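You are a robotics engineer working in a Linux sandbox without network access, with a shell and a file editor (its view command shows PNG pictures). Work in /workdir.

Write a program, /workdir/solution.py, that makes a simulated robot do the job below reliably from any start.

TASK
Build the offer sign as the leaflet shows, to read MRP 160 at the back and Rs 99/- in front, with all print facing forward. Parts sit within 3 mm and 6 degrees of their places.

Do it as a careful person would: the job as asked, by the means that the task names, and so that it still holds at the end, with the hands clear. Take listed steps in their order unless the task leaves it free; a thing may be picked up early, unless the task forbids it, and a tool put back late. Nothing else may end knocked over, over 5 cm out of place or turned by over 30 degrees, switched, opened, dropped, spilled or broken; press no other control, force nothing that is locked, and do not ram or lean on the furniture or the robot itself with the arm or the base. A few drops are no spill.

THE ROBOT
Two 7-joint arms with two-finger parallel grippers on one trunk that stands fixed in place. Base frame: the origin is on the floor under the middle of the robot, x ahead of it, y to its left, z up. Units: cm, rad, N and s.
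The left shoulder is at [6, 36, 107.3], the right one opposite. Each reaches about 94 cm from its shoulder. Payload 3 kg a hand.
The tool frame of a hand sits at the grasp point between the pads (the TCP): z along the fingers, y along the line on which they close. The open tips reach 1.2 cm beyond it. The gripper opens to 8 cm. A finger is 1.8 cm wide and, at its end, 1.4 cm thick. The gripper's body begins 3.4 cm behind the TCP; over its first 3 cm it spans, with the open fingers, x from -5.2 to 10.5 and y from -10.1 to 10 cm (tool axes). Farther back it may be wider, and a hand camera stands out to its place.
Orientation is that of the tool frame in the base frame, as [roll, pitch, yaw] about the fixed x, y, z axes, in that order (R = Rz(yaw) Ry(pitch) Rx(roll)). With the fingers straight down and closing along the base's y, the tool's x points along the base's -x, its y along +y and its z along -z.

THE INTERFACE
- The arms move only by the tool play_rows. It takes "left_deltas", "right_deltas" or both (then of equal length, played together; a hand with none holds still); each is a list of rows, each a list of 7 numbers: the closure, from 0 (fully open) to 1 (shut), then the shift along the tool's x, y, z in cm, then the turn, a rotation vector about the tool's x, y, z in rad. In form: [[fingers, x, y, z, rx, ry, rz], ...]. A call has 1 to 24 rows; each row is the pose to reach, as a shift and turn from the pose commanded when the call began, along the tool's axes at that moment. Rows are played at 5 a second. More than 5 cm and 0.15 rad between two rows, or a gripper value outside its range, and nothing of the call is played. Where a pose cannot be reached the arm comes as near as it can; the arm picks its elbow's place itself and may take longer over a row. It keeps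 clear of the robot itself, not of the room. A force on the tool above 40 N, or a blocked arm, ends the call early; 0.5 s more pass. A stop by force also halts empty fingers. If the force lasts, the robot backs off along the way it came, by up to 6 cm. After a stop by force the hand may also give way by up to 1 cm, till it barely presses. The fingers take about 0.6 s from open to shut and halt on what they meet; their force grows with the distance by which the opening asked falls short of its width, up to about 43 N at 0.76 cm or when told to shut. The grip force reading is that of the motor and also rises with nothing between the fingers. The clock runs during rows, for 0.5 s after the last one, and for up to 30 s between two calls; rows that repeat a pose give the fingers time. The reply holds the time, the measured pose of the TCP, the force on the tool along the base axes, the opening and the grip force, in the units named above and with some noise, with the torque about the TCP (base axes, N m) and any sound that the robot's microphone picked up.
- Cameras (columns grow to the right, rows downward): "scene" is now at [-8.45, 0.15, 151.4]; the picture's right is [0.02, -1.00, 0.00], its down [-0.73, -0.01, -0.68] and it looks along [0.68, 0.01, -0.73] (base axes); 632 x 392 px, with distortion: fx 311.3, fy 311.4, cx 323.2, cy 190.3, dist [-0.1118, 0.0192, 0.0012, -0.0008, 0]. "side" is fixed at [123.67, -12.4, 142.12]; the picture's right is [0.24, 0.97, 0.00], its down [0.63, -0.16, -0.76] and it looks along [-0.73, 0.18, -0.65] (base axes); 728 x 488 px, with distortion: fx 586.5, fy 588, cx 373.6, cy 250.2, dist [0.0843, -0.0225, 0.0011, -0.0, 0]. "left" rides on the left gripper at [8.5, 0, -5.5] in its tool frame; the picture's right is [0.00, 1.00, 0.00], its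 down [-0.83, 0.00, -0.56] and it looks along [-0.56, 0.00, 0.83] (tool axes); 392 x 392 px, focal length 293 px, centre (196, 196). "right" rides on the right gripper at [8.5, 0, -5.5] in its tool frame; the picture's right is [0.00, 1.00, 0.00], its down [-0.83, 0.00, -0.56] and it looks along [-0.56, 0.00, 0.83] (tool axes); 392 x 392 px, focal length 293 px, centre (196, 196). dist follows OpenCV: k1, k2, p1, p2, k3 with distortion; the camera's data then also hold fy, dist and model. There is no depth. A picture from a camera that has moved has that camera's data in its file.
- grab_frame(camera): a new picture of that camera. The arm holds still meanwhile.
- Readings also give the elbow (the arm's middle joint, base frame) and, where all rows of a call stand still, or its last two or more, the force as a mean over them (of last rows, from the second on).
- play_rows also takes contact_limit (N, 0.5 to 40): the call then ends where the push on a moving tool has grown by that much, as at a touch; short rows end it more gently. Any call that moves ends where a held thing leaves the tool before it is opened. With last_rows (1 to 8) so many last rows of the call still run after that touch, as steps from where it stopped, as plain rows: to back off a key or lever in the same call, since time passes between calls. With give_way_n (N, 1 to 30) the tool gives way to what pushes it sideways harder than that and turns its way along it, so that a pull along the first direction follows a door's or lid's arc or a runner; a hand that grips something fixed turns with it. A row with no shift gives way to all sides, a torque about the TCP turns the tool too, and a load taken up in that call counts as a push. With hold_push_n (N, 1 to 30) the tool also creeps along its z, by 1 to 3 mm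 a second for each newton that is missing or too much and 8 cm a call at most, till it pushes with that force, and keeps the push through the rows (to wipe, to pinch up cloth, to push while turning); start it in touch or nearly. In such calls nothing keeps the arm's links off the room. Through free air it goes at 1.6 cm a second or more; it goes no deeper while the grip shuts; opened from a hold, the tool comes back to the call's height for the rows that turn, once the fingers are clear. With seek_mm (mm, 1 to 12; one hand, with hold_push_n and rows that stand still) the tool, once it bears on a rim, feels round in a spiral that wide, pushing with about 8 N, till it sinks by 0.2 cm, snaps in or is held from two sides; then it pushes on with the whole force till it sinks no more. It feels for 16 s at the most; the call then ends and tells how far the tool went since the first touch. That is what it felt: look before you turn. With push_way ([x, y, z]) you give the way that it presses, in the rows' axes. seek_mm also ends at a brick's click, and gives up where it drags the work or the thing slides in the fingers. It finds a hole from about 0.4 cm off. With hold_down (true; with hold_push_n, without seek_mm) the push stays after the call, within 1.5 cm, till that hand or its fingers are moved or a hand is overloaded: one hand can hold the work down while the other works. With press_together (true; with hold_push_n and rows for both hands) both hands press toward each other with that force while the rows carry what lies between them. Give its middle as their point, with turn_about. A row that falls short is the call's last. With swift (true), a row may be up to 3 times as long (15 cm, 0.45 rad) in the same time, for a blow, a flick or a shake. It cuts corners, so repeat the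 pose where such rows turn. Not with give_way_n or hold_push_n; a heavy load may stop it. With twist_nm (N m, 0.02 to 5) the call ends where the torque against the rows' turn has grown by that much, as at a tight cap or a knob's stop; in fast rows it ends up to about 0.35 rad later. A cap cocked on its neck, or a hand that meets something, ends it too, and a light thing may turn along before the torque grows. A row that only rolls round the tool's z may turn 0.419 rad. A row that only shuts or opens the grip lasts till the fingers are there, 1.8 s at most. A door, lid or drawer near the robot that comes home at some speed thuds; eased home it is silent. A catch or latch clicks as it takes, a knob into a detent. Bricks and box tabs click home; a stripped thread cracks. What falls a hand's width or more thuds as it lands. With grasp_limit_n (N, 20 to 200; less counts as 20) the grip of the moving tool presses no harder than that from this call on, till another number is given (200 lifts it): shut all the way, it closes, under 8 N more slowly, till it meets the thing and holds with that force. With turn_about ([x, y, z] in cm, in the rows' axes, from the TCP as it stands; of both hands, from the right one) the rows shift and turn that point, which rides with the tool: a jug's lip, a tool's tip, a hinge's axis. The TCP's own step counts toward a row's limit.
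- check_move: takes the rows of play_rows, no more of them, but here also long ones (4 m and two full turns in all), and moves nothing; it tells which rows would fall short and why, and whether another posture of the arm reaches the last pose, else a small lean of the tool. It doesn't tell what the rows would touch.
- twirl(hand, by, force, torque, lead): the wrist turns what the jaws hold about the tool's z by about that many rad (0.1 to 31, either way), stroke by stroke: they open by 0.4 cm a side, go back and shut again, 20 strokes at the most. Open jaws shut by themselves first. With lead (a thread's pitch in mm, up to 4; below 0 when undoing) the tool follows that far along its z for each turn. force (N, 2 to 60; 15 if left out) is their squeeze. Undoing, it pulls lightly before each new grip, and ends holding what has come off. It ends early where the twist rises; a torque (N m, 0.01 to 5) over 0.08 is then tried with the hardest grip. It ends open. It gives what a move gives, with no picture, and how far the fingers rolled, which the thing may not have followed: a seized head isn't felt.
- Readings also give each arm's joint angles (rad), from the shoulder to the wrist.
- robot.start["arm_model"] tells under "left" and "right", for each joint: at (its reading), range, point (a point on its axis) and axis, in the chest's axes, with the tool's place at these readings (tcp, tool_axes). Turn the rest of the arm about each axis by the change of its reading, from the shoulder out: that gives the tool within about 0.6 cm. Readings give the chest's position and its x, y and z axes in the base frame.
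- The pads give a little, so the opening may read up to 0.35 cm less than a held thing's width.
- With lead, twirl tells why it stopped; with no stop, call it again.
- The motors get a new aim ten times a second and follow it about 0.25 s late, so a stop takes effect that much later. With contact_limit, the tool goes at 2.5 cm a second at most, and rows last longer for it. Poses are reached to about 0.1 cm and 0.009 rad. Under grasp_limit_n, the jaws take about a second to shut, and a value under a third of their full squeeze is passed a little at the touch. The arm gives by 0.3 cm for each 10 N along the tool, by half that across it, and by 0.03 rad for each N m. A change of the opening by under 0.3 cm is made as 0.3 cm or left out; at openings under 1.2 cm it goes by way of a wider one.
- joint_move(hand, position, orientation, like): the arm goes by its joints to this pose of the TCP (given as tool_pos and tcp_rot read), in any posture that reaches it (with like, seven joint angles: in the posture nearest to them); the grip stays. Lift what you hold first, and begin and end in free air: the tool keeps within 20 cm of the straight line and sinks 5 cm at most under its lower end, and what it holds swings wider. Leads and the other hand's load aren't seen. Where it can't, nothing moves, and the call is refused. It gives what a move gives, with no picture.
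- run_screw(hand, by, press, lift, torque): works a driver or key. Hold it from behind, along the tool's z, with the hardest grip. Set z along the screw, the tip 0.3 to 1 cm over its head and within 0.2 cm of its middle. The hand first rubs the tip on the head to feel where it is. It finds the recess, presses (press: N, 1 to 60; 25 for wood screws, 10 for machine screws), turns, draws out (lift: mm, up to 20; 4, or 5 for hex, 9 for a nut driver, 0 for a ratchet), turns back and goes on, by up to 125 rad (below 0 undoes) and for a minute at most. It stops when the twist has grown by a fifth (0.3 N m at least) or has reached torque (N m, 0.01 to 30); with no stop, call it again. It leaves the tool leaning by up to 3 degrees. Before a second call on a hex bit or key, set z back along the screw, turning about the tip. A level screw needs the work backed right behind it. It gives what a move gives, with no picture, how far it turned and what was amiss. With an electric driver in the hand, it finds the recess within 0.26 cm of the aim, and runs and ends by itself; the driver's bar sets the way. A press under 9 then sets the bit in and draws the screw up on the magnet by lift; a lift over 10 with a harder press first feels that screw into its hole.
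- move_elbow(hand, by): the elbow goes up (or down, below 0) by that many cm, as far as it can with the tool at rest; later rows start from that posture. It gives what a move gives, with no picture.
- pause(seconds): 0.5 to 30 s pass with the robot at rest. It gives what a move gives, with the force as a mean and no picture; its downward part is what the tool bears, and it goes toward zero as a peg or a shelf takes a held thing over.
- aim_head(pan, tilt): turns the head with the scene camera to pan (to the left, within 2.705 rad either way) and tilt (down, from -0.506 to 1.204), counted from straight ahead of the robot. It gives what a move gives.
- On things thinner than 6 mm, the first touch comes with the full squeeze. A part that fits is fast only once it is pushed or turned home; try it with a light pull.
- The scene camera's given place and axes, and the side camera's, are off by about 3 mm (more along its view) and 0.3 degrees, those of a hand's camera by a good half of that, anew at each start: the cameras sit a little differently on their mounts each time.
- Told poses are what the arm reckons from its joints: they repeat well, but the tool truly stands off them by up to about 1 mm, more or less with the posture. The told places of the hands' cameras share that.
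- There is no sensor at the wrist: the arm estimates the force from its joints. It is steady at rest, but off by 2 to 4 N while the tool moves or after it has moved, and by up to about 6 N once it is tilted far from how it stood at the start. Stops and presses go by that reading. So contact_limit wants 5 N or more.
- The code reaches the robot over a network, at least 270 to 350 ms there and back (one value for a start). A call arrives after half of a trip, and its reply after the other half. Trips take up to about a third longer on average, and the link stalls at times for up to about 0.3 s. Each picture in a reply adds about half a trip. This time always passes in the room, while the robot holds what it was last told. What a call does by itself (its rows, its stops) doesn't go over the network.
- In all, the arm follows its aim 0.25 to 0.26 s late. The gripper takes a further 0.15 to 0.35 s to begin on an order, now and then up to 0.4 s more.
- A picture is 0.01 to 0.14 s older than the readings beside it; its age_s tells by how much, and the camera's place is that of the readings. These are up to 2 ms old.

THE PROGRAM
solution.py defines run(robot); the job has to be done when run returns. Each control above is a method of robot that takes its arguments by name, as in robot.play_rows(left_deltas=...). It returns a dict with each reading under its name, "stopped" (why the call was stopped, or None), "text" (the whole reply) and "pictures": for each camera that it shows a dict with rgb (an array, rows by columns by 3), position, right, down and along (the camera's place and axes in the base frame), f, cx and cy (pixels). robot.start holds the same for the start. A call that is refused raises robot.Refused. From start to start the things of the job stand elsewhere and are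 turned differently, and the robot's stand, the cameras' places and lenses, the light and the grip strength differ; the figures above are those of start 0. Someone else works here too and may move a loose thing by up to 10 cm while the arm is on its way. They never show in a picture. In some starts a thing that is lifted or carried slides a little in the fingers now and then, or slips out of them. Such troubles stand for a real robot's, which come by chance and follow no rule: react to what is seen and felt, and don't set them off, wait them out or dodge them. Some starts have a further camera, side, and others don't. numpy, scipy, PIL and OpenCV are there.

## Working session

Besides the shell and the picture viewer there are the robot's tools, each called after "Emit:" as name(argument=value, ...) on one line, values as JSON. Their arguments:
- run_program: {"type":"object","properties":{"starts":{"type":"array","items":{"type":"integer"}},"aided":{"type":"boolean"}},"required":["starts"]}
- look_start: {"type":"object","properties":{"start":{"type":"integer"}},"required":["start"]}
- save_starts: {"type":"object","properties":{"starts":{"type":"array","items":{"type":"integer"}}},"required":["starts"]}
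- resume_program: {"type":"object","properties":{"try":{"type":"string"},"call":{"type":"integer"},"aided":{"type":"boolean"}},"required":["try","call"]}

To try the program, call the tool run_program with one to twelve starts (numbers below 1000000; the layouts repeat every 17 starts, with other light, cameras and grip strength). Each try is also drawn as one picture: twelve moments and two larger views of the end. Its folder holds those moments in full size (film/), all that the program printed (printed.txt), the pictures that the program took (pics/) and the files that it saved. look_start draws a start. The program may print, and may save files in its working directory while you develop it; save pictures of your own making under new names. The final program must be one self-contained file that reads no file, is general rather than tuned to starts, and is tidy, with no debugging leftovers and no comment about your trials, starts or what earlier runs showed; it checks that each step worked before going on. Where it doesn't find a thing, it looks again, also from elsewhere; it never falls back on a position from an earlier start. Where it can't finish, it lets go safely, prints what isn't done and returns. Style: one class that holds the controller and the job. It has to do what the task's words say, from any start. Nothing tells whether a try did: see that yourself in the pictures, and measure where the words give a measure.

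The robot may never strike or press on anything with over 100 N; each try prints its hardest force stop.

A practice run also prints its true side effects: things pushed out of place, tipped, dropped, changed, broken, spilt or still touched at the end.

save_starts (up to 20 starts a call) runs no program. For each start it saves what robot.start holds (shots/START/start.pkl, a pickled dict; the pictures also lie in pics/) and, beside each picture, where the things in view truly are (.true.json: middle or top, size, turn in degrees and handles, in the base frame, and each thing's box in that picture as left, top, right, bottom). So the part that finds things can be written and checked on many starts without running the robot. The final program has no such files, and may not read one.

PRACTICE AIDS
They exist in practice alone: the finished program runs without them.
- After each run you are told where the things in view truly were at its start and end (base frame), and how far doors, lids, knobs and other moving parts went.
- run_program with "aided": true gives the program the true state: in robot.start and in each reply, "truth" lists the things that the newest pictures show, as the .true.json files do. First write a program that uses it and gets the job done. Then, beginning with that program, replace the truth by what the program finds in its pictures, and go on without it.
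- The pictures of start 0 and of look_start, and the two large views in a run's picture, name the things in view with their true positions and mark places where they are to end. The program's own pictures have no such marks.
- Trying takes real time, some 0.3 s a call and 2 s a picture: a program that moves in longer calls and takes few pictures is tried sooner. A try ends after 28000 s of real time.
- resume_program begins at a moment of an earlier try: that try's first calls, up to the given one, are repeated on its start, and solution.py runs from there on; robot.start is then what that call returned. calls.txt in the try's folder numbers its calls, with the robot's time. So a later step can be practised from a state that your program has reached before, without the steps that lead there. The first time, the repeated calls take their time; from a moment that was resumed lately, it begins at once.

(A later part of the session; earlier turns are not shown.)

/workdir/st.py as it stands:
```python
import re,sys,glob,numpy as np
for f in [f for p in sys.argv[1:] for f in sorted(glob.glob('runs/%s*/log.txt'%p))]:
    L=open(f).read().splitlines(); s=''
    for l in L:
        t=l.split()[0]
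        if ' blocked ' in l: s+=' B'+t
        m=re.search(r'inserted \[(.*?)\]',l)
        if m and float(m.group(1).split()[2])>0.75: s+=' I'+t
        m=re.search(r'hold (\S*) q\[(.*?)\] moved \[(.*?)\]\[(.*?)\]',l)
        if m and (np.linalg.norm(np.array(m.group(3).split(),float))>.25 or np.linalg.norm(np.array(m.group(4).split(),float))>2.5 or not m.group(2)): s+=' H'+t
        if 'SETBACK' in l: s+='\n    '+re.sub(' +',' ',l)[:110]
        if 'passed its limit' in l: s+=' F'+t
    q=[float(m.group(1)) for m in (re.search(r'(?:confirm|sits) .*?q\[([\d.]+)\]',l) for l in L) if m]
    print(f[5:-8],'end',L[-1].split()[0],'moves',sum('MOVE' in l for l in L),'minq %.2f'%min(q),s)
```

```bash
cd /workdir && cat src/g_hand.py; cat src/z_dev.py; cat build.py mk.sh ed.py
```

```text
    # Handling

    def confirm(self, part, earlier=()):
        """Look at a part, which has to be about where it was thought to be, and fit its pose; returns the pictures."""
        seen, others, pictures = altered(part), self.boxes_but(part), [*earlier, self.look(self.hand)]
        quality = align(seen, pictures[-1:], others, leeway(part))
        if quality < (0.4 if part.kind == "post" else 0.5):
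            trace("confirm", seen, quality, part.pose)
            raise RuntimeError(f"the {name_of(part)} is not where it should be")
        if earlier:
            align(seen, pictures, others, np.maximum(leeway(part), (0, 0, 0.15, 0, 0, 0)))
        trace("confirm", seen, quality, part.pose)
        part.pose = seen.pose
        return pictures

    def finger_room(self, pose, width, part):
        """The widest useful opening that the neighbours leave at this pose."""
        gap = swept_gaps(pose[None], finger_boxes(width), self.boxes_but(part))[0]
        return min(width + float(np.clip(2 * (gap - 0.4), 0.5, 1.4)), 8.0)

    def pick(self, move):
        """Take hold of a part and lift it clear; returns the hold as it turned out."""
        hand, part = move.hand, move.part
        opening = self.finger_room(part.pose @ move.approach, move.room, part)
        back = way_back(part, part.pose @ move.approach)
        self.travel(hand, shifted(part.pose @ move.approach, HOVER * back), opening)
        pictures = self.confirm(part)
        self.line(hand, shifted(part.pose @ move.approach, 2.0 * back), 1.0, contact_limit=8)
        pictures = self.confirm(part, pictures)
        goal = part.pose @ move.approach
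        if swept_gaps(goal[None], finger_boxes(opening), [self.table_box()])[0] < 0.5:
            self.touch(hand, shifted(goal, -0.6 * UP), 0.3, 6)
            self.rise(hand, 0.15)
        else:
            self.line(hand, goal, 1.0, contact_limit=8)
        found = inverse(self.confirm(part, pictures)[-1].tool) @ part.pose
        square, width = between_pads(part, found)
        if move.room > width + 0.1:
            self.narrow(hand, width + 0.6)
        self.set_opening(hand, 0.0)
        if not width - 0.45 < self.opening(hand) < min(move.room, width + 1.0) + 0.3:
            raise RuntimeError(f"the fingers missed the {name_of(part)}")
        self.held = SimpleNamespace(part=part, pose=square, grasped=square, width=self.opening(hand))
        self.rise(hand, 3.5 if part.kind == "post" and part.pose[2, 2] > 0.7 else 1.3)
        cocked = [blend(found, square, share) for share in (0.0, 0.5)] if self.opening(hand) > width + 0.05 else []
        shoved = [shifted(square, (x, 0, z)) for x, z in ((0, 0), (-0.5, 0), (0.5, 0), (-1, 0), (1, 0), (0, 0.5), (0, 1))]
        self.measure_hold([(square, (0.1, 0.12, 0.08, 0.015, 0.02, 0.015), 0.0)]
                          + [(pose, (0.15, 0.15, 0.15, 0.07, 0.05, 0.07), 0.3) for pose in cocked]
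                          + [(pose, (0.2, 0.15, 0.25, 0.02, 0.08, 0.02), 1.0) for pose in shoved])
        self.held.grasped = self.held.pose
        return self.hold()

    def hold(self):
        """The present grasp, as the plans take it."""
        return SimpleNamespace(part=self.held.part, hand=self.hand, grasp=inverse(self.held.pose),
                               width=self.held.width + 0.1, slot=None, cost=0.0)

    def measure_hold(self, guesses):
        """Look at the held part and fit its pose in the hand from guesses of (pose, spread, doubt).

        A doubted guess has to explain clearly more of the outline than the others."""
        picture, held = self.look(self.hand), self.held
        tool, others, fits = picture.tool, self.boxes_but(held.part), []
        for pose, spread, doubt in guesses:
            seen = altered(held.part, pose=tool @ pose)
            quality = align(seen, [picture], others, spread, tool)
            merit = quality - doubt * (0.1 + 3 / (in_sight(seen, [picture], others) + 1))
            if merit > (0.65 if doubt else 0.45) and point_gaps(carry(tool, 0.35 * UP), boxes_of([seen]))[0] < 0.8:
                fits.append((merit, inverse(tool) @ seen.pose, quality))
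                if merit > 0.88:
                    break
        before = held.pose
        held.pose = max(fits + [(-np.inf, held.pose, 0)], key=lambda fit: fit[0])[1]
        trace("hold", altered(held.part, pose=tool @ held.pose), [fit[2] for fit in fits], tool @ before)
        return picture

    def check_hold(self, doubt=1.0):
        """See whether the held part has slid down or swung in the fingers; returns the picture."""
        held, down = self.held, unit(-self.tool(self.hand)[2, :3] * (1, 0, 1))
        guesses = [(pose, (0.04, 0.015, 0.05, 0.002, 0.008, 0.002), 0.0) for pose in (held.pose, held.grasped)]
        guesses += [(between_pads(held.part, held.pose)[0], (0.1, 0.1, 0.1, 0.015, 0.02, 0.015), 0.7 * doubt)]
        for slide, swing in itertools.product((0.0, 0.45, 0.9, 1.35), (0.0, -0.09, 0.09, -0.18, 0.18)):
            pose = frame(turn=(0, swing, 0)) @ shifted(held.grasped, slide * down)
            spread = (0.06, 0.03, 0.2, 0.005, 0.04 if swing else 0.015, 0.005)
            guesses.append((pose, spread, doubt * (0.6 + 0.4 * slide + 3 * abs(swing))))
        return self.measure_hold(guesses)

    def owner_in(self, picture, slot):
        """The pose of the thing that has this place, as the picture shows it around the place."""
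        seen, boxes = altered(slot.owner), self.boxes_but(slot.owner, self.held and self.held.part)
        if self.held:
            boxes += boxes_of([altered(self.held.part, pose=picture.tool @ self.held.pose)])
        pivot = frame(carry(seen.pose, slot.pose[:3, 3] * (1, 1, 0)))
        if in_sight(seen, [picture], boxes) < 15:
            return seen.pose
        quality = align(seen, [picture], boxes, (0.12, 0.12, 0.04, 0.001, 0.001, 0.008), pivot)
        trace("base", seen, quality, slot.owner.pose)
        if quality < 0.4:
            raise RuntimeError(f"the {slot.owner.kind} is not where it should be")
        return seen.pose

    def insert(self, move):
        """Steer the held part over its place by sight and lower it in as far as the hand has room."""
        hand, slot = move.hand, move.slot
        place = inverse(slot.owner.pose) @ move.goal
        for attempt in range(4):
            for _ in range(2):
                home = self.owner_in(self.check_hold(0.6 if attempt else 1.0), slot) @ place @ inverse(self.held.pose)
                self.line(hand, shifted(home, (slot.depth + 0.5) * UP), 1.0, contact_limit=10)
            shorts = np.arange(-0.1, slot.depth - 0.3, 0.1)
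            poses = np.array([shifted(move.goal, short * UP) for short in shorts]) @ inverse(self.held.pose)
            clear = swept_gaps(poses, HAND_BOXES + finger_boxes(self.held.width), self.boxes_but(move.part)) > 0.1
            if not clear.any():
                raise RuntimeError(f"no room for the hand at the place of the {name_of(slot)}")
            goal = shifted(home, shorts[clear.argmax()] * UP)
            if self.touch(hand, goal, 0.3, 10) > 0.3 and (slot.kind != "post" or attempt > 1):
                trace("blocked", self.tool(hand)[:3, 3] - home[:3, 3])
                self.play(hand, [self.aims[hand]] * 3, hold_push_n=8, seek_mm=3, push_way=(-home[2, :3]).tolist())
            trace("inserted", self.tool(hand)[:3, 3] - home[:3, 3], shorts[clear.argmax()])
            if self.tool(hand)[2, 3] < max(goal[2, 3] + 0.3, home[2, 3] + slot.depth / 2):
                return
            self.rise(hand, home[2, 3] + slot.depth + 1.0 - self.aims[hand][2, 3])
        raise RuntimeError(f"the {name_of(slot)} does not go in")

    def lower(self, move):
        """Lower the held part till it bears on the table, or as far as the hand's body has room."""
        self.check_hold()
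        goal = move.goal @ inverse(self.held.pose)
        self.line(move.hand, shifted(goal, 1.0 * UP), 1.0, contact_limit=10)
        room = swept_gaps(goal[None], HAND_BOXES, [self.table_box()])[0]
        self.touch(move.hand, shifted(goal, max(-0.3, 0.2 - room) * UP), 0.3, 7)

    def release(self, hand):
        """Open the fingers and draw the hand straight up."""
        part, self.held = self.held and self.held.part, None
        self.set_opening(hand, self.finger_room(self.tool(hand), self.opening(hand), part))
        self.rise(hand, min(HOVER, self.table + 25 - self.tool(hand)[2, 3]))

    def put(self, move):
        """Bring the held part to the goal of the move, let go and see that it stands there."""
        hand, part, slot = move.hand, move.part, move.slot
        self.travel(hand, over_goal(move) @ inverse(self.held.pose))
        if slot is None:
            self.lower(move)
            part.pose = move.goal
            self.release(hand)
            self.confirm(part)
            return
        self.insert(move)
        slot.part, part.pose = part, home_of(slot)
        self.release(hand)
        picture = self.look(hand)
        owner = self.owner_in(picture, slot)
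        if in_sight(part, [picture], self.boxes_but(part)) > 15 and not self.sits(slot, part, [picture], owner):
            raise RuntimeError(f"the {name_of(slot)} does not sit in its place")
        if slot.owner is self.base:
            self.move_base(owner)

    def slide(self, move):
        """Slide a lying part along, with the shut finger tips on it or behind it."""
        hand, part = move.hand, move.part
        self.travel(hand, shifted(part.pose @ move.approach, HOVER * UP), SHUT)
        self.confirm(part)
        self.line(hand, shifted(part.pose @ move.approach, 1.2 * UP), 1.0, contact_limit=8)
        self.touch(hand, shifted(part.pose @ move.approach, -0.6 * move.bearing * UP), 0.2, 6)
        self.line(hand, shifted(self.aims[hand], -0.15 * move.bearing * UP))
        self.touch(hand, shifted(self.aims[hand], move.goal[:3, 3] - part.pose[:3, 3]), 0.4, 15)
        self.rise(hand, HOVER)
        part.pose = move.goal
        self.confirm(part)

    def carry_out(self, move):
        """Make a move; if the part lies otherwise in the fingers than planned, choose its goal anew."""
        trace("move", move)
        self.shifted.add(name_of(move.part))
        if move.grasp is None:
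            self.slide(move)
            return
        self.failed.append((move.hand, move.part.pose @ move.approach))
        hold = self.pick(move)
        distance, angle = apart(hold.grasp, move.grasp)
        if not self.workable(altered(move, grasp=hold.grasp)) or distance > 0.5 or angle > 0.08:
            move = move.slot and self.best_move([hold], move.slot) or self.aside([hold])
            if move is None:
                raise RuntimeError(f"the {name_of(hold.part)} lies badly in the fingers")
            trace("move", move)
        self.put(move)
        self.failed.pop()
        if move.part.colour and not move.part.label:
            move.part.evidence = 0 * move.part.evidence
            self.read_closely()

    def free_hand(self):
        """After a setback: set down what the hand holds, and draw the hand back."""
        if self.held:
            move = self.aside([self.hold()])
            self.put(move) if move else self.let_go()
        elif self.hand:
            self.release(self.hand)

    def let_go(self):
        """Lower what the hand holds straight down till it bears on something, and let go of it."""
        here = self.aims[self.hand]
        self.touch(self.hand, shifted(here, (self.table + 1 - here[2, 3]) * UP), 1.0, 7)
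        self.release(self.hand)

    # The job

    def assemble(self):
        for _ in self.slots:
            move = self.early_move()
            if move is None:
                break
            self.carry_out(move)
        for slot in self.slots:
            for _ in range(8):
                if not slot.part:
                    self.carry_out(self.next_move(slot))
            if not slot.part:
                raise RuntimeError(f"the {name_of(slot)} does not get to its place")

    def restore_spares(self):
        """Put what was moved aside or knocked over, and is no part of the sign, back where it stood."""
        for item in self.spares():
            for _ in range(4):
                stand, boxes = self.stands.get(name_of(item)), self.boxes_but(item)
                if item.pose[2, 2] > 0.9 and (stand is None or max(np.divide(apart(item.pose, stand), (3, 0.3))) < 1):
                    break
                holds = self.holds(item, boxes) or self.holds(item, boxes, SKEWED)
                goals = [shifted(stand, shift) for shift in (0 * UP, *(2 * spokes(8)))] if stand is not None else []
                goals = [goal for goal in goals if swept_gaps(goal[None], item.shape.boxes, boxes)[0] > 0.3]
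                move = self.first_workable(self.pair(holds, goals[:1], boxes, 0.2, 40) or self.pair(holds, goals, boxes, 0.2, 40))
                move = move or item.pose[2, 2] < 0.9 and (self.aside(holds) or self.sliding_out(item))
                if not move:
                    print(f"The {name_of(item)} cannot be put back.")
                    break
                self.carry_out(move)

    def inspect(self):
        """Look at the finished sign from the front."""
        pictures, yaw = [], yaw_of(self.base.pose)
        for x, turn in ((-7, -0.3), (7, 0.3)):
            goal = viewing(carry(self.base.pose, (x, -13, 27)), yaw + np.pi / 2 + turn, np.radians(60))
            for hand in sorted(HANDS, key=lambda side: side != self.hand):
                if self.view_from(hand, goal):
                    pictures.append(self.look(hand))
                    break
        for slot in self.slots if pictures else ():
            if not self.sits(slot, slot.part, pictures, self.base.pose):
                raise RuntimeError(f"the {name_of(slot)} does not sit in its place")

    def build(self):
        """Work till the sign stands; after each setback look at everything anew, from other places."""
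        for offset in OFFSETS:
            try:
                self.free_hand()
                self.survey(offset)
                self.assemble()
                self.restore_spares()
                self.inspect()
                break
            except (RuntimeError, self.robot.Refused) as setback:
                print(f"Setback: {setback}.")
                trace("setback", setback)
        try:
            if self.held:
                self.let_go()
            if self.hand:
                self.travel(self.hand, PARKS[self.hand], 8.0)
        except (RuntimeError, self.robot.Refused) as setback:
            print(f"The arm is not back at rest: {setback}.")
        missing = [name_of(slot) for slot in self.slots if not slot.part]
        print(f"Not in place: {', '.join(missing)}." if missing else "The sign is built.")


def run(robot):
    SignBuilder(robot).build()


import pickle, time, traceback
DEV = SimpleNamespace(truth={}, log=None, t=0, meta=[], B=None, n=0)
NAMES = {'1': 'one', '6': 'six', '0': 'zero', '8': 'eight', '9': 'nine', '5': 'five', '/-': 'stroke', 'MRP': 'red', 'Rs': 'green word', 'BLEACH': 'header', 'post': 'sign post'}


def say(*args):
    if DEV.log:
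        print('%6.1f' % DEV.t, *args, file=DEV.log, flush=True)


def fmt(v, n=2):
    return '[' + ' '.join('%.*f' % (n, x) for x in np.ravel(v)) + ']'


def versus(item):
    name = NAMES.get(item.label) or {'base': 'sign base', 'holder': 'holder', 'leaflet': 'leaflet'}.get(item.kind) or item.colour
    ts = [t for t in DEV.truth if name in t['name'] and (item.kind != 'post' or 'holder' not in t['name'])]
    if not ts:
        return ''
    t = min(ts, key=lambda t: length(np.array(t['centre']) - item.pose[:3, 3]))
    return 'err %s yaw %.1f tilt %.1f/%s' % (fmt(item.pose[:3, 3] - t['centre']), (np.degrees(yaw_of(item.pose)) - t['yaw'] + 180) % 360 - 180, np.degrees(np.arccos(np.clip(item.pose[2, 2], -1, 1))), t['tilt'])


def change(a, b):
    return fmt(a[:3, 3] - b[:3, 3]) + fmt(np.degrees(turn_of(a @ inverse(b))), 1)


def trace(kind, *a):
    if not DEV.log:
        return
    if kind in ('play', 'joint_move'):
        hand, n, options, st = a
        DEV.t = st['t']
        say('  .', kind, hand[0], n, options or '', fmt(st[hand + '_tool_pos']), 'o%.2f g%.0f' % (st[hand + '_opening'], st[hand + '_grasp_force']), 'F' + fmt(st[hand + '_wrist_force'], 0), 'q' + fmt(st[hand + '_joint angles'], 1), 'e%.0f' % st[hand + '_elbow'][1], (st['stopped'] or '')[:70], st.get('heard') or '')
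    elif kind == 'candidate':
        say('  . cand', a[0].kind, a[0].colour, fmt(a[0].pose[:3, 3], 1), 's%.2f q%.2f' % a[1:3])
    elif kind in ('confirm', 'hold', 'base', 'sits'):
        say(' ', kind, a[0].label or '', 'q' + fmt(a[1] if np.size(a[1]) < 4 else [a[1][0], max(a[1]), len(a[1])]), 'moved', change(a[0].pose, a[2]), versus(a[0]))
    elif kind == 'survey':
        B = a[0]
        say('SURVEY table %.2f' % B.table, *(h + change(B.mounts[h], np.eye(4)) for h in HANDS))
        for item in B.things():
            say('   ', item.kind, item.colour or '', item.label, fmt(item.pose[:3, 3], 1), versus(item))
            if item.pose[2, 2] < .99 or not item.label and item.colour: say('ODD', item.kind, item.colour, item.label, fmt(item.pose[:3, 3], 1), 'up' + fmt(item.pose[2, :3]), versus(item).split('yaw')[0])
        for t in DEV.truth:
            if t['tilt'] > 5 and 'leaflet' not in t['name'] and not any(length(i.pose[:3, 3] - t['centre']) < 0.3 for i in B.parts): say('TRUE', t['name'], t['centre'], t['tilt'])
    elif kind == 'move':
        m = a[0]
        if m.grasp is None:
            return say('MOVE SLIDE', m.part.label, m.hand, fmt(m.goal[:3, 3] - m.part.pose[:3, 3], 1), m.bearing, 'cost %.1f' % m.cost)
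        say('MOVE', m.part.label, m.hand, 'to slot' if m.slot else 'to table ' + fmt(m.goal[:3, 3], 1), 'w%.1f/%.1f cost %.1f' % (m.width, getattr(m, 'room', 0), m.cost), 'lean %.0f->%.0f' % tuple(np.degrees(np.arccos(np.clip(-(p @ m.grasp)[2, 2], -1, 1))) for p in (m.part.pose, m.goal)))
    elif kind == 'setback':
        say('SETBACK', a[0], '<-', '/'.join(f.name for f in traceback.extract_tb(a[0].__traceback__)[2:] if f.name not in ('carry_out', 'follow', 'play')))
        snapshot()
    else:
        say(' ', kind, *(fmt(x) if not isinstance(x, str) else x for x in a))


def keep(picture, reply, builder):
    if reply.get('truth'):
        names = {t['name'] for t in reply['truth']}
        DEV.truth = reply['truth'] + [t for t in DEV.truth if t['name'] not in names]
    data = {k: v for k, v in reply['pictures'][picture.camera].items() if k != 'rgb'}
    held = builder.held and (builder.held.part.kind, builder.held.part.colour, builder.held.pose)
    DEV.meta.append(dict(data, camera=picture.camera, pose=picture.pose, fingers=picture.fingers, truth=reply.get('truth'), held=held, t=DEV.t,
                         tool=picture.tool if picture.camera in HANDS else None, told=builder.tool(picture.camera) if picture.camera in HANDS else None,
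                         things=[(i.kind, i.colour, i.label, i.pose) for i in builder.things()]))
    say('  . picture', len(DEV.meta) - 1)
    return picture


def snapshot():
    pickle.dump(DEV.meta, open('meta.pkl', 'wb'))


DROPS = 0
DROP_KINDS = ('block', 'post', 'header')
DROP_CHANCE = 0.3
SKIP = 0


class Clumsy(SignBuilder):
    left = None

    def put(self, move):
        if self.left is None:
            self.left, self.random = DROPS, np.random.default_rng(int(1000 * abs(self.robot.start['right_tool_pos'][0] + self.robot.start['left_tool_pos'][1])))
        if self.left and move.part.kind in DROP_KINDS and self.random.random() < DROP_CHANCE:
            poses = self.way_to(move.hand, over_goal(move) @ inverse(self.held.pose), 0.0)
            if poses:
                self.left -= 1
                self.follow(move.hand, poses[:1 + int(self.random.random() * len(poses))])
                say('DROP', move.part.label, fmt((self.tool(move.hand) @ self.held.pose)[:3, 3], 1))
                held, self.held = self.held, None
                self.set_opening(move.hand, held.width + 0.5)
                self.held = held
                self.set_opening(move.hand, 0.0)
        super().put(move)


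def run(robot):
    DEV.log = open('log.txt', 'w')
    DEV.B = Clumsy(robot)
    DEV.B.slots = DEV.B.slots[SKIP:]
    try:
        DEV.B.build()
    finally:
        snapshot()
        say('END')
import glob,sys
src=''.join(open(f).read() for f in sorted(glob.glob('/workdir/src/*.py')))
open('/workdir/lib.py','w').write(src)
if 'sol' in sys.argv: open('/workdir/solution.py','w').write(src)
#!/bin/bash
# mk.sh DROPS KINDS CHANCE SKIP : dev solution with injected drops
python build.py sol && sed -i "s/^DROPS = 0/DROPS = ${1:-0}/; s/^DROP_KINDS = .*/DROP_KINDS = '${2:-block post header}'.split()/; s/^DROP_CHANCE = .*/DROP_CHANCE = ${3:-0.3}/; s/^SKIP = 0/SKIP = ${4:-0}/" solution.py
def sub(path, old, new, count=1):
    s=open(path).read(); assert s.count(old)>=1, (path, old); open(path,'w').write(s.replace(old,new) if count==0 else s.replace(old,new,count))
def between(path, a, b, new):
    s=open(path).read(); i=s.index(a); j=s.index(b,i) if b else len(s); open(path,'w').write(s[:i]+new+s[j:])
A,S,V,D,J,P,H=['src/'+n+'.py' for n in 'a_geom b_shapes c_vision d_arm e_job f_plan g_hand'.split()]
```

```bash
cd /workdir && ./mk.sh 0 && cp -r src src_ctx6 && cat lg.sh sm.sh; ./lg.sh 024_start60 520 720 170 | head -90
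```

```text
#!/bin/bash
# lg.sh RUN t0 t1 : detailed log between two times
awk -v a=$2 -v b=$3 '$1>=a && $1<=b' runs/$1*/log.txt | grep -vE ' cand ' | sed -E "s/'push_way[^}]*//; s/ +/ /g; s/q\[[-0-9. ]{25,}\] e-?[0-9]+//; s/stopped in row/STOP/; s/\{'contact_limit': ([0-9]+)\}/c\1/; s/the force on the tool changed.*/touch/; s/ \. play//; s/ \. picture/ pic/" | cut -c1-${4:-150}
#!/bin/bash
# compact summary of a run's log
grep -E 'SETBACK|MOVE|DROP|ODD|TRUE|END' $1/log.txt | sed -E 's/ +/ /g' | cut -c1-${2:-150}
 521.0 l 6 [65.27 12.65 88.66] o2.57 g0 F[-1 -1 0]  
 521.0 pic 89
 521.0 confirm post q[1.00] moved [0.01 0.02 -0.00][-0.0 -0.0 -0.0] 
 524.1 l 5 c8 [65.20 12.61 84.62] o2.57 g0 F[2 -1 0]  
 524.1 pic 90
 524.1 confirm post q[0.97] moved [-0.00 -0.03 -0.05][0.0 0.0 -0.0] 
 526.2 l 3 c8 [65.25 12.58 82.63] o2.57 g0 F[1 -1 0]  
 526.2 pic 91
 526.2 confirm post q[1.00] moved [-0.00 0.01 0.02][0.0 0.0 -0.0] 
 528.7 l 3 [65.24 12.59 82.60] o1.19 g28 F[1 -1 0]  
 530.4 l 4 [65.20 12.61 86.09] o1.06 g28 F[2 -1 -2]  
 530.4 pic 92
 530.4 hold post q[] moved [0.00 0.00 0.00][0.0 0.0 0.0] 
 533.7 l 7 [59.80 6.25 89.96] o1.06 g28 F[0 0 -1]  
 533.7 pic 93
 533.7 hold post q[0.66 1.00 7.00] moved [0.04 0.03 -1.82][0.1 -0.2 -0.0] 
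 533.7 base q[0.89] moved [-0.02 0.00 -0.01][0.0 -0.0 0.1] 
 535.6 l 1 c10 [59.76 6.33 90.16] o1.06 g28 F[1 -0 -1]  
 535.6 pic 94
 535.6 hold post q[1.00] moved [0.01 0.00 -0.00][0.0 -0.0 -0.0] 
 535.6 base q[0.90] moved [-0.04 -0.01 -0.01][0.0 -0.0 0.0] 
 537.3 l 1 c10 [59.76 6.34 90.14] o1.06 g28 F[1 -0 -1]  
 540.7 l 13 c10 [59.71 6.32 86.69] o1.06 g28 F[1 0 3]  
 540.7 inserted [-0.00 0.01 0.06] [-0.10]
 542.5 l 3 [59.72 6.33 86.49] o2.48 g0 F[1 -1 -0]  
 544.6 l 6 [59.66 6.31 92.49] o2.48 g0 F[1 -1 -3]  
 544.6 pic 95
 544.6 base q[0.92] moved [-0.03 -0.00 -0.01][0.0 -0.0 0.1] 
 544.6 sits post q[0.93] moved [-0.01 0.00 -0.03][-0.1 -0.0 -0.0] 
 544.6 MOVE BLEACH right to slot w2.4/2.4 cost 1.4 lean 0->0
 548.2 l 10 [60.98 34.97 124.05] o2.48 g0 F[2 -2 -1]  
 550.0 r 0 elbow [34.04 -39.94 112.09] o2.24 g0 F[0 0 0]  
 552.2 r 7 [36.36 -14.14 98.38] o3.83 g0 F[1 -1 0]  
 554.5 r 7 [38.87 11.67 84.76] o3.83 g0 F[0 -0 -0]  
 554.5 pic 96
 554.5 confirm BLEACH q[0.99] moved [-0.02 0.03 0.00][0.0 -0.0 0.0] 
 557.5 r 4 c8 [38.84 11.74 80.81] o3.83 g0 F[1 -0 1]  
 557.5 pic 97
 557.5 confirm BLEACH q[1.00] moved [-0.00 0.00 -0.03][0.0 -0.1 0.0] 
 559.7 r 3 c8 [38.82 11.74 78.68] o3.83 g0 F[2 0 0]  
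 559.7 pic 98
 559.7 confirm BLEACH q[1.00] moved [0.00 0.00 0.00][0.0 -0.0 0.0] 
 562.2 r 3 [38.81 11.74 78.75] o2.41 g29 F[1 -1 3]  
 563.4 r 2 [38.81 11.68 80.02] o2.41 g28 F[1 -1 -1]  
 563.4 pic 99
 563.4 hold BLEACH q[1.00] moved [-0.00 0.02 0.00][-0.0 0.0 -0.0] 
 565.8 r 0 elbow [38.80 11.70 80.01] o2.41 g29 F[1 -0 -1]  
 567.5 r 6 [38.77 11.70 91.57] o0.00 g21 F[1 1 -1]  STOP 5 (right hand): the held thing left the tool; the comma 
 567.5 SETBACK the part slipped out of the fingers <- put/put/travel
 569.4 r 3 [38.77 11.71 91.57] o1.39 g0 F[0 0 -1]  
 571.5 r 6 [38.75 11.75 97.60] o1.39 g0 F[1 -0 -0]  
 573.2 r 4 [33.45 -4.03 100.13] o7.95 g0 F[2 0 -0]  
 573.2 pic 100
 575.9 r 6 [57.57 -7.99 100.29] o7.95 g0 F[0 -0 1]  
 575.9 pic 101
 578.7 r 7 [64.79 -10.23 100.26] o7.95 g0 F[-0 0 0]  
 581.0 r 7 [71.98 -12.43 100.26] o7.95 g0 F[-0 1 2]  
 581.0 pic 102
 583.8 r 7 [73.20 -9.21 100.22] o7.95 g0 F[0 -2 0]  
 586.1 r 7 [74.48 -6.03 100.19] o7.95 g0 F[0 0 0]  
 586.1 pic 103
 588.0 r 0 elbow [74.48 -5.99 100.23] o7.95 g0 F[1 0 0]  
 590.3 r 7 [46.47 -12.04 100.23] o7.95 g0 F[2 -0 1]  
 590.3 pic 104
 593.1 r 7 [41.22 -13.30 100.21] o7.95 g0 F[1 0 1]  
 595.5 r 7 [35.97 -14.47 100.22] o7.95 g0 F[2 -1 -1]  
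 595.5 pic 105
 597.5 r 0 elbow [36.00 -14.48 100.25] o7.95 g0 F[-0 -0 0]  
 599.8 r 7 [35.01 -27.26 106.14] o7.95 g0 F[1 0 -1]  
 602.1 r 7 [34.03 -40.02 111.98] o7.95 g0 F[1 1 -2]  
 604.8 l 9 [37.94 14.54 102.18] o7.99 g0 F[2 1 1]  
 604.8 pic 106
 606.7 l 0 elbow [37.96 14.54 102.18] o7.99 g0 F[2 1 0]  
 608.9 l 7 [43.20 15.24 102.22] o7.99 g0 F[0 -0 0]  
 611.2 l 7 [48.51 15.98 102.20] o7.99 g0 F[-1 -0 -1]  
 611.2 pic 107
 614.0 l 7 [78.38 15.94 102.25] o7.99 g0 F[-0 -0 -2]  
 614.0 pic 108
 616.9 l 7 [76.25 17.26 102.20] o7.99 g0 F[1 0 -0]  
 619.1 l 7 [73.97 18.41 102.24] o7.99 g0 F[1 -0 -0]  
 619.1 pic 109
 622.0 l 7 [70.70 16.15 102.15] o7.99 g0 F[1 1 -0]  
 624.3 l 7 [67.53 14.03 102.26] o7.99 g0 F[1 0 0]  
 624.3 pic 110
 624.3 confirm BLEACH q[0.46] moved [-0.01 -0.05 -0.00][0.0 -0.0 -0.5] 
 624.3 confirm 8 q[0.98] moved [0.01 0.02 -0.01][0.0 0.0 0.6] 
 624.3 confirm 5 q[0.98] moved [-0.01 0.01 -0.00][0.0 0.0 -0.2] 
 624.3 sits MRP q[0.96] moved [0.03 0.05 -0.01][0.3 0.3 -0.1] 
 624.3 sits 1 q[0.97] moved [0.05 0.04 -0.01][0.1 0.2 0.0] 
 624.3 sits 6 q[0.98] moved [0.02 0.04 -0.01][-0.2 0.0 0.1] 
```

Emit:
run_program(starts=[65,66,67,68,69])

```text
start 65: the program ran to its end; ended at 617 s after 334 calls; force stops 0; side effects: none; picture: runs/025_start65/film.png
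truly, at the start (base frame, cm): sign base middle [62.8, 7.1, 76.9], turned 0.0 degrees; red word block middle [82.1, -3.6, 76.3], turned -127.0 degrees; white one block middle [47.5, -7.6, 76.3], turned -36.0 degrees; white six block middle [69.0, -12.1, 76.3], turned -175.0 degrees; white zero block middle [68.0, -2.5, 76.3], turned -142.0 degrees; green word block middle [64.4, -9.7, 76.3], turned 125.0 degrees; yellow nine block middle [75.8, -4.4, 76.3], turned -69.0 degrees; yellow nine block middle [50.1, -2.7, 76.3], turned -153.0 degrees; yellow stroke block middle [86.8, 14.3, 76.3], turned -102.0 degrees; sign post middle [73.4, 18.6, 79.3], turned -64.0 degrees; sign post middle [77.7, 20.7, 79.3], turned -64.0 degrees; sign header middle [56.1, 21.7, 77.1], turned 8.0 degrees; sign leaflet middle [63.6, 39.4, 87.3], turned 0.0 degrees; white eight block middle [48.2, 1.5, 76.3], turned -4.0 degrees; post holder middle [75.6, 19.7, 75.5], turned 116.0 degrees; yellow five block middle [77.5, 8.5, 76.3], turned -2.0 degrees
truly, at the end (base frame, cm): sign base middle [62.6, 7.1, 76.9], turned 0.0 degrees; red word block middle [56.0, 7.6, 80.9], turned 0.0 degrees; white one block middle [60.4, 7.6, 80.9], turned 0.0 degrees; white six block middle [64.8, 7.6, 80.9], turned 0.0 degrees; white zero block middle [69.2, 7.6, 80.9], turned 0.0 degrees; green word block middle [56.0, 3.1, 77.1], turned 0.0 degrees; yellow nine block middle [60.4, 3.0, 77.1], turned 0.0 degrees; yellow nine block middle [64.8, 3.0, 77.1], turned 0.0 degrees; yellow stroke block middle [69.2, 3.0, 77.1], turned 1.0 degrees; sign post middle [55.6, 11.4, 81.5], turned -165.0 degrees; sign post middle [69.6, 11.4, 81.5], turned 47.0 degrees; sign header middle [62.6, 11.4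, 87.6], turned 0.0 degrees; sign leaflet middle [63.6, 39.4, 87.3], turned 0.0 degrees
The sign is built.

start 66: the program ran to its end; ended at 1262 s after 678 calls; force stops 0; side effects: none; picture: runs/025_start66/film.png
truly, at the start (base frame, cm): sign base middle [63.5, 7.5, 76.9], turned 175.0 degrees; red word block middle [56.7, 19.3, 76.3], turned -13.0 degrees; white one block middle [49.8, 16.3, 76.3], turned -46.0 degrees; white six block middle [76.4, -2.4, 76.3], turned -8.0 degrees; white zero block middle [41.7, 24.8, 76.3], turned -46.0 degrees; green word block middle [48.5, 0.7, 76.3], turned 4.0 degrees; yellow nine block middle [76.1, 28.5, 76.3], turned -44.0 degrees; yellow nine block middle [42.5, 6.3, 76.3], turned -37.0 degrees; yellow stroke block middle [87.2, 18.7, 76.3], turned -171.0 degrees; sign post middle [71.7, 22.0, 79.3], turned -113.0 degrees; sign post middle [76.1, 20.1, 79.3], turned -113.0 degrees; sign header middle [57.0, 24.6, 77.1], turned -2.0 degrees; sign leaflet middle [60.1, 42.8, 87.3], turned 2.0 degrees; white eight block middle [48.2, 6.5, 76.3], turned -4.0 degrees
truly, at the end (base frame, cm): sign base middle [63.2, 7.7, 76.9], turned 177.0 degrees; red word block middle [69.8, 6.8, 80.9], turned 177.0 degrees; white one block middle [65.4, 7.1, 80.9], turned 177.0 degrees; white six block middle [61.0, 7.3, 80.9], turned 176.0 degrees; white zero block middle [56.7, 7.6, 80.9], turned 177.0 degrees; green word block middle [70.1, 11.4, 77.1], turned 176.0 degrees; yellow nine block middle [61.3, 11.9, 77.1], turned 176.0 degrees; yellow nine block middle [65.7, 11.6, 77.1], turned 177.0 degrees; yellow stroke block middle [56.9, 12.2, 77.1], turned 176.0 degrees; sign post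 middle [56.0, 3.8, 81.5], turned -153.0 degrees; sign post middle [69.9, 2.9, 81.5], turned -166.0 degrees; sign header middle [63.0, 3.3, 87.6], turned 177.0 degrees; sign leaflet middle [60.1, 42.8, 87.3], turned 2.0 degrees
Setback: the part slipped out of the fingers.
Setback: the part slipped out of the fingers.
Setback: the part slipped out of the fingers.
The sign is built.

start 67: the program ran to its end; ended at 832 s after 479 calls; force stops 0; side effects: none; picture: runs/025_start67/film.png
truly, at the start (base frame, cm): sign base middle [63.3, 2.7, 76.9], turned -4.0 degrees; red word block middle [78.6, -12.8, 76.3], turned 37.0 degrees; white one block middle [45.1, 8.8, 76.3], turned -49.0 degrees; white six block middle [74.6, 15.9, 76.3], turned -134.0 degrees; white zero block middle [40.8, -2.6, 76.3], turned 118.0 degrees; green word block middle [56.3, -7.0, 76.3], turned -179.0 degrees; yellow nine block middle [67.8, -15.8, 76.3], turned 134.0 degrees; yellow nine block middle [74.8, -7.8, 76.3], turned 4.0 degrees; yellow stroke block middle [64.8, -8.6, 76.3], turned -54.0 degrees; sign post middle [80.3, 12.0, 79.3], turned -64.0 degrees; sign post middle [84.6, 14.1, 79.3], turned -64.0 degrees; sign header middle [49.1, 14.1, 77.1], turned -3.0 degrees; sign leaflet middle [62.7, 35.6, 87.3], turned -13.0 degrees; white eight block middle [48.2, -3.5, 76.3], turned -4.0 degrees; yellow five block middle [77.5, 3.5, 76.3], turned -2.0 degrees
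truly, at the end (base frame, cm): sign base middle [63.3, 2.7, 76.9], turned -4.0 degrees; red word block middle [56.7, 3.7, 80.9], turned -4.0 degrees; white one block middle [61.1, 3.4, 80.9], turned -4.0 degrees; white six block middle [65.4, 3.1, 80.9], turned -4.0 degrees; white zero block middle [69.8, 2.8, 80.9], turned -4.0 degrees; green word block middle [56.4, -0.9, 77.1], turned -4.0 degrees; yellow nine block middle [60.8, -1.1, 77.1], turned -4.0 degrees; yellow nine block middle [65.2, -1.5, 77.1], turned -5.0 degrees; yellow stroke block middle [69.5, -1.8, 77.1], turned -4.0 degrees; sign post middle [56.6, 7.5, 81.5], turned -157.0 degrees; sign post middle [70.6, 6.6, 81.5], turned 178.0 degrees; sign header middle [63.6, 7.1, 87.6], turned -4.0 degrees; sign leaflet middle [62.7, 35.6, 87.3], turned -13.0 degrees
Setback: the part slipped out of the fingers.
The sign is built.

start 68: the program ran to its end; ended at 824 s after 458 calls; force stops 0; side effects: none; picture: runs/025_start68/film.png
truly, at the start (base frame, cm): sign base middle [62.2, 2.1, 76.9], turned -57.0 degrees; red word block middle [83.9, -4.4, 76.3], turned -61.0 degrees; white one block middle [68.1, -12.4, 76.3], turned -22.0 degrees; white six block middle [76.9, 0.7, 76.3], turned 115.0 degrees; white zero block middle [48.1, 11.6, 76.3], turned 179.0 degrees; green word block middle [42.8, 10.4, 76.3], turned -35.0 degrees; yellow nine block middle [83.1, 3.2, 76.3], turned 120.0 degrees; yellow nine block middle [43.1, 2.1, 76.3], turned 148.0 degrees; yellow stroke block middle [69.2, 21.8, 76.3], turned 5.0 degrees; sign post middle [78.9, 15.8, 79.3], turned -110.0 degrees; sign post middle [83.4, 14.2, 79.3], turned -110.0 degrees; sign header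 middle [52.4, 21.6, 77.1], turned -5.0 degrees; sign leaflet middle [62.7, 36.5, 87.3], turned 2.0 degrees; white eight block middle [48.2, 1.5, 76.3], turned -4.0 degrees; yellow five block middle [77.5, 8.5, 76.3], turned -2.0 degrees; post holder middle [81.1, 15.0, 75.5], turned 70.0 degrees
truly, at the end (base frame, cm): sign base middle [65.2, 2.5, 76.9], turned -59.0 degrees; red word block middle [62.3, 8.4, 80.9], turned -60.0 degrees; white one block middle [64.5, 4.6, 80.9], turned -59.0 degrees; white six block middle [66.7, 0.9, 80.9], turned -59.0 degrees; white zero block middle [69.0, -3.0, 80.9], turned -60.0 degrees; green word block middle [58.3, 6.0, 77.1], turned -60.0 degrees; yellow nine block middle [62.8, -1.5, 77.1], turned -59.0 degrees; yellow nine block middle [60.5, 2.3, 77.1], turned -59.0 degrees; yellow stroke block middle [65.0, -5.3, 77.1], turned -59.0 degrees; sign post middle [65.3, 10.7, 81.5], turned 150.0 degrees; sign post middle [72.4, -1.3, 81.5], turned 120.0 degrees; sign header middle [68.9, 4.7, 87.6], turned -60.0 degrees; sign leaflet middle [62.7, 36.5, 87.3], turned 2.0 degrees
Setback: the base is not where it should be.
The sign is built.

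start 69: the program ran to its end; ended at 1140 s after 621 calls; force stops 0; side effects: none; picture: runs/025_start69/film.png
truly, at the start (base frame, cm): sign base middle [50.2, 6.0, 76.9], turned -107.0 degrees; red word block middle [68.4, -4.6, 76.3], turned 8.0 degrees; white one block middle [62.4, -2.6, 76.3], turned -42.0 degrees; white six block middle [76.2, -15.7, 76.3], turned 146.0 degrees; white zero block middle [63.5, -9.0, 76.3], turned -80.0 degrees; green word block middle [54.1, -13.4, 76.3], turned -28.0 degrees; yellow nine block middle [43.2, -11.4, 76.3], turned -132.0 degrees; yellow nine block middle [32.4, -12.4, 76.3], turned 73.0 degrees; yellow stroke block middle [41.0, -16.9, 76.3], turned -18.0 degrees; sign post middle [64.4, 15.0, 79.3], turned -82.0 degrees; sign post middle [69.2, 15.7, 79.3], turned -82.0 degrees; sign header middle [34.6, 9.6, 77.1], turned 65.0 degrees; sign leaflet middle [52.9, 34.6, 87.3], turned 10.0 degrees; post holder middle [66.8, 15.3, 75.5], turned 98.0 degrees; yellow five block middle [67.5, 3.5, 76.3], turned -2.0 degrees; white eight block middle [38.2, -3.5, 76.3], turned -4.0 degrees
truly, at the end (base frame, cm): sign base middle [50.2, 6.0, 76.9], turned -107.0 degrees; red word block middle [52.6, 12.2, 80.9], turned -107.0 degrees; white one block middle [51.3, 8.0, 80.9], turned -107.0 degrees; white six block middle [49.9, 3.8, 80.9], turned -107.0 degrees; white zero block middle [48.6, -0.4, 80.9], turned -107.0 degrees; green word block middle [48.2, 13.5, 77.1], turned -108.0 degrees; yellow nine block middle [46.8, 9.4, 77.1], turned -108.0 degrees; yellow nine block middle [45.5, 5.1, 77.1], turned -107.0 degrees; yellow stroke block middle [44.3, 0.9, 77.1],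 turned -107.0 degrees; sign post middle [56.3, 11.4, 81.5], turned 120.0 degrees; sign post middle [52.1, -1.9, 81.5], turned 156.0 degrees; sign header middle [54.3, 4.7, 87.6], turned -107.0 degrees; sign leaflet middle [52.9, 34.6, 87.3], turned 10.0 degrees
Setback: the part slipped out of the fingers.
Setback: the part slipped out of the fingers.
Setback: the part slipped out of the fingers.
The sign is built.
```

```bash
cd /workdir && python st.py 025; ./sm.sh runs/025_start68 140; grep -n "SETBACK" runs/025_start68/log.txt
```

```text
025_start65 end 616.6 moves 12 minq 0.75  B157.8 B240.5 B292.3 B361.4 H382.1
025_start66 end 1261.7 moves 25 minq 0.03  B156.4
     231.6 SETBACK the part slipped out of the fingers <- put/put/travel B421.7
     445.9 SETBACK the part slipped out of the fingers <- put/put/travel
     703.5 SETBACK the part slipped out of the fingers <- put/put/travel H799.9 B925.2 I982.0 B1142.7
025_start67 end 831.7 moves 17 minq 0.06  B141.3 B173.9
     271.1 SETBACK the part slipped out of the fingers <- put/put/travel
025_start68 end 824.1 moves 16 minq 0.82 
     206.8 SETBACK the base is not where it should be <- put/put/insert/owner_in B323.4 B422.7 B512.4
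025_start69 end 1140.2 moves 20 minq 0.01 
     197.9 SETBACK the part slipped out of the fingers <- put/put/travel B426.0
     454.7 SETBACK the part slipped out of the fingers <- put/put/travel
     729.9 SETBACK the part slipped out of the fingers <- put/put/travel
 141.7 MOVE BLEACH left to table [48.0 -9.0 77.1] w2.4/2.4 cost 10.0 lean 10->10
 175.9 MOVE MRP right to slot w2.8/2.8 cost 5.4 lean 20->20
 206.8 SETBACK the base is not where it should be <- put/put/insert/owner_in
 279.9 MOVE MRP right to slot w1.8/1.8 cost 1.1 lean 0->0
 330.6 MOVE 1 right to slot w1.8/1.8 cost 0.7 lean 0->0
 357.0 MOVE 6 left to table [63.0 18.0 76.3] w2.8/2.8 cost 4.6 lean 0->0
 395.7 MOVE 6 left to slot w1.8/1.8 cost 0.9 lean 0->0
 429.4 MOVE 0 right to slot w1.8/1.8 cost 1.1 lean 0->0
 475.8 MOVE Rs right to slot w2.8/2.8 cost 1.3 lean 0->0
 519.5 MOVE 9 right to slot w1.8/1.8 cost 4.2 lean 0->0
 563.2 MOVE 9 right to table [54.0 18.0 76.3] w2.8/2.8 cost 13.2 lean 30->30
 606.0 MOVE 9 right to slot w1.8/1.8 cost 3.8 lean 0->0
 635.3 MOVE /- left to table [57.0 18.0 76.3] w2.8/2.8 cost 8.4 lean 10->10
 678.4 MOVE /- left to slot w1.8/1.8 cost 4.2 lean 0->0
 711.2 MOVE post left to slot w1.2/1.2 cost 0.5 lean 0->0
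 742.9 MOVE post left to slot w1.2/1.2 cost 1.3 lean 10->10
 778.5 MOVE BLEACH left to slot w2.4/2.4 cost 1.0 lean 0->0
 824.1 END
157: 206.8 SETBACK the base is not where it should be <- put/put/insert/owner_in
```

```bash
cd /workdir && ./lg.sh 024_start60 624 720 170 | grep -vE '^ *[0-9.]+ (l|r|pic) ' | head -70; grep " cand " runs/024_start60/log.txt | awk '$1>600' | head -20
```

```text
 624.3 confirm BLEACH q[0.46] moved [-0.01 -0.05 -0.00][0.0 -0.0 -0.5] 
 624.3 confirm 8 q[0.98] moved [0.01 0.02 -0.01][0.0 0.0 0.6] 
 624.3 confirm 5 q[0.98] moved [-0.01 0.01 -0.00][0.0 0.0 -0.2] 
 624.3 sits MRP q[0.96] moved [0.03 0.05 -0.01][0.3 0.3 -0.1] 
 624.3 sits 1 q[0.97] moved [0.05 0.04 -0.01][0.1 0.2 0.0] 
 624.3 sits 6 q[0.98] moved [0.02 0.04 -0.01][-0.2 0.0 0.1] 
 624.3 sits 0 q[0.95] moved [0.04 0.01 -0.00][0.1 0.2 -0.1] 
 624.3 sits Rs q[0.96] moved [-0.03 0.14 -0.03][-0.0 0.1 -0.1] 
 624.3 sits 9 q[0.95] moved [0.01 0.14 -0.01][0.0 0.1 0.2] 
 624.3 sits 9 q[0.95] moved [-0.00 0.08 0.02][0.0 0.0 0.0] 
 624.3 sits /- q[0.95] moved [-0.01 0.14 -0.01][-0.1 0.2 0.1] 
 624.3 sits post q[0.92] moved [0.01 0.05 0.02][-0.0 0.1 0.0] 
 624.3 sits post q[0.97] moved [-0.02 0.02 0.04][0.0 -0.0 0.0] 
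 624.3 confirm q[0.91] moved [0.02 0.02 -0.01][0.0 -0.0 -0.2] 
 624.3 SURVEY table 74.03 left[-0.12 -0.08 -0.02][-0.1 -0.0 -0.1] right[-0.03 0.23 0.38][-0.2 0.0 -0.0]
 624.3 base None [52.8 2.2 76.9] 
 624.3 leaflet None [49.1 33.1 87.5] 
 624.3 holder None [62.9 12.8 75.5] 
 624.3 block white 8 [38.2 -3.5 76.3] 
 624.3 block yellow 5 [67.5 3.5 76.3] 
 624.3 block red MRP [46.2 2.6 80.9] 
 624.3 block white 1 [50.6 2.6 80.9] 
 624.3 block white 6 [55.0 2.6 80.9] 
 624.3 block white 0 [59.4 2.6 80.9] 
 624.3 block green Rs [46.2 -2.1 77.1] 
 624.3 block yellow 9 [50.6 -2.1 77.1] 
 624.3 block yellow 9 [55.0 -2.1 77.1] 
 624.3 block yellow /- [59.4 -2.1 77.1] 
 624.3 post grey post [45.8 6.4 81.6] 
 624.3 post grey post [59.8 6.4 81.6] 
 624.3 SETBACK the header is not to be seen <- next_move
 699.2 confirm 8 q[0.96] moved [-0.02 -0.00 -0.01][-0.0 0.0 -0.3] 
 699.2 confirm 5 q[0.96] moved [-0.00 0.01 0.00][0.0 0.0 0.2] 
 699.2 sits MRP q[0.91] moved [0.02 0.05 0.02][0.3 0.1 0.0] 
 699.2 sits 1 q[0.95] moved [0.04 0.04 0.01][0.1 0.1 0.1] 
 699.2 sits 6 q[0.97] moved [0.02 0.04 0.02][0.0 0.1 -0.0] 
 699.2 sits 0 q[0.96] moved [0.05 -0.00 -0.00][-0.1 0.2 0.1] 
 699.2 sits Rs q[0.91] moved [-0.04 0.15 -0.05][0.2 0.1 -0.0] 
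 699.2 sits 9 q[0.95] moved [0.01 0.13 0.01][-0.1 0.1 0.2] 
 699.2 sits 9 q[0.96] moved [-0.00 0.08 0.01][-0.1 0.2 0.0] 
 699.2 sits /- q[0.97] moved [0.01 0.14 -0.01][-0.2 0.1 -0.0] 
 699.2 sits post q[0.95] moved [0.01 0.05 0.05][-0.1 0.1 0.0] 
 699.2 sits post q[0.92] moved [-0.01 0.03 0.03][0.1 -0.1 0.0] 
 699.2 confirm q[0.91] moved [-0.00 0.01 0.00][0.0 0.0 0.1] 
 699.2 SURVEY table 74.03 left[-0.12 -0.08 -0.02][-0.1 -0.0 -0.1] right[-0.03 0.23 0.38][-0.2 0.0 -0.0]
 699.2 base None [52.8 2.2 76.9] 
 699.2 leaflet None [49.1 33.1 87.5] 
 699.2 holder None [62.8 12.8 75.5] 
 699.2 block white 8 [38.2 -3.5 76.3] 
 699.2 block yellow 5 [67.5 3.5 76.3] 
 699.2 block red MRP [46.2 2.6 80.9] 
 699.2 block white 1 [50.6 2.6 80.9] 
 699.2 block white 6 [55.0 2.6 80.9] 
 699.2 block white 0 [59.4 2.6 80.9] 
 699.2 block green Rs [46.2 -2.1 77.1] 
 699.2 block yellow 9 [50.6 -2.1 77.1] 
 699.2 block yellow 9 [55.0 -2.1 77.1] 
 699.2 block yellow /- [59.4 -2.1 77.1] 
 699.2 post grey post [45.8 6.4 81.6] 
 699.2 post grey post [59.8 6.4 81.6] 
 699.2 header green BLEACH [40.3 14.4 75.2] 
 699.2 ODD header green BLEACH [40.3 14.4 75.2] up[0.00 -1.00 -0.00] 
 699.2 MOVE BLEACH right to table [36.0 3.0 84.0] w6.2/6.2 cost 33.1 lean 20->70
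 624.3   . cand leaflet None [49.1 33.1 87.5] s1.21 q2.56
 624.3   . cand leaflet None [59.3 33.3 87.6] s0.83 q1.66
 624.3   . cand leaflet None [40.1 32.7 87.6] s0.69 q1.69
 624.3   . cand leaflet None [50.5 26.0 87.3] s0.65 q1.26
 624.3   . cand header green [52.8 6.5 87.7] s0.00 q0.40
 624.3   . cand header green [40.4 14.4 75.2] s0.41 q0.88
 624.3   . cand header green [40.6 16.4 82.1] s0.16 q0.44
 699.2   . cand leaflet None [49.1 33.1 87.5] s1.20 q2.60
 699.2   . cand leaflet None [59.2 33.4 87.5] s0.84 q1.77
 699.2   . cand leaflet None [39.2 32.7 87.6] s0.69 q1.62
 699.2   . cand header green [52.7 6.4 87.7] s0.00 q0.39
 699.2   . cand header green [40.3 14.4 75.2] s0.43 q0.93
```

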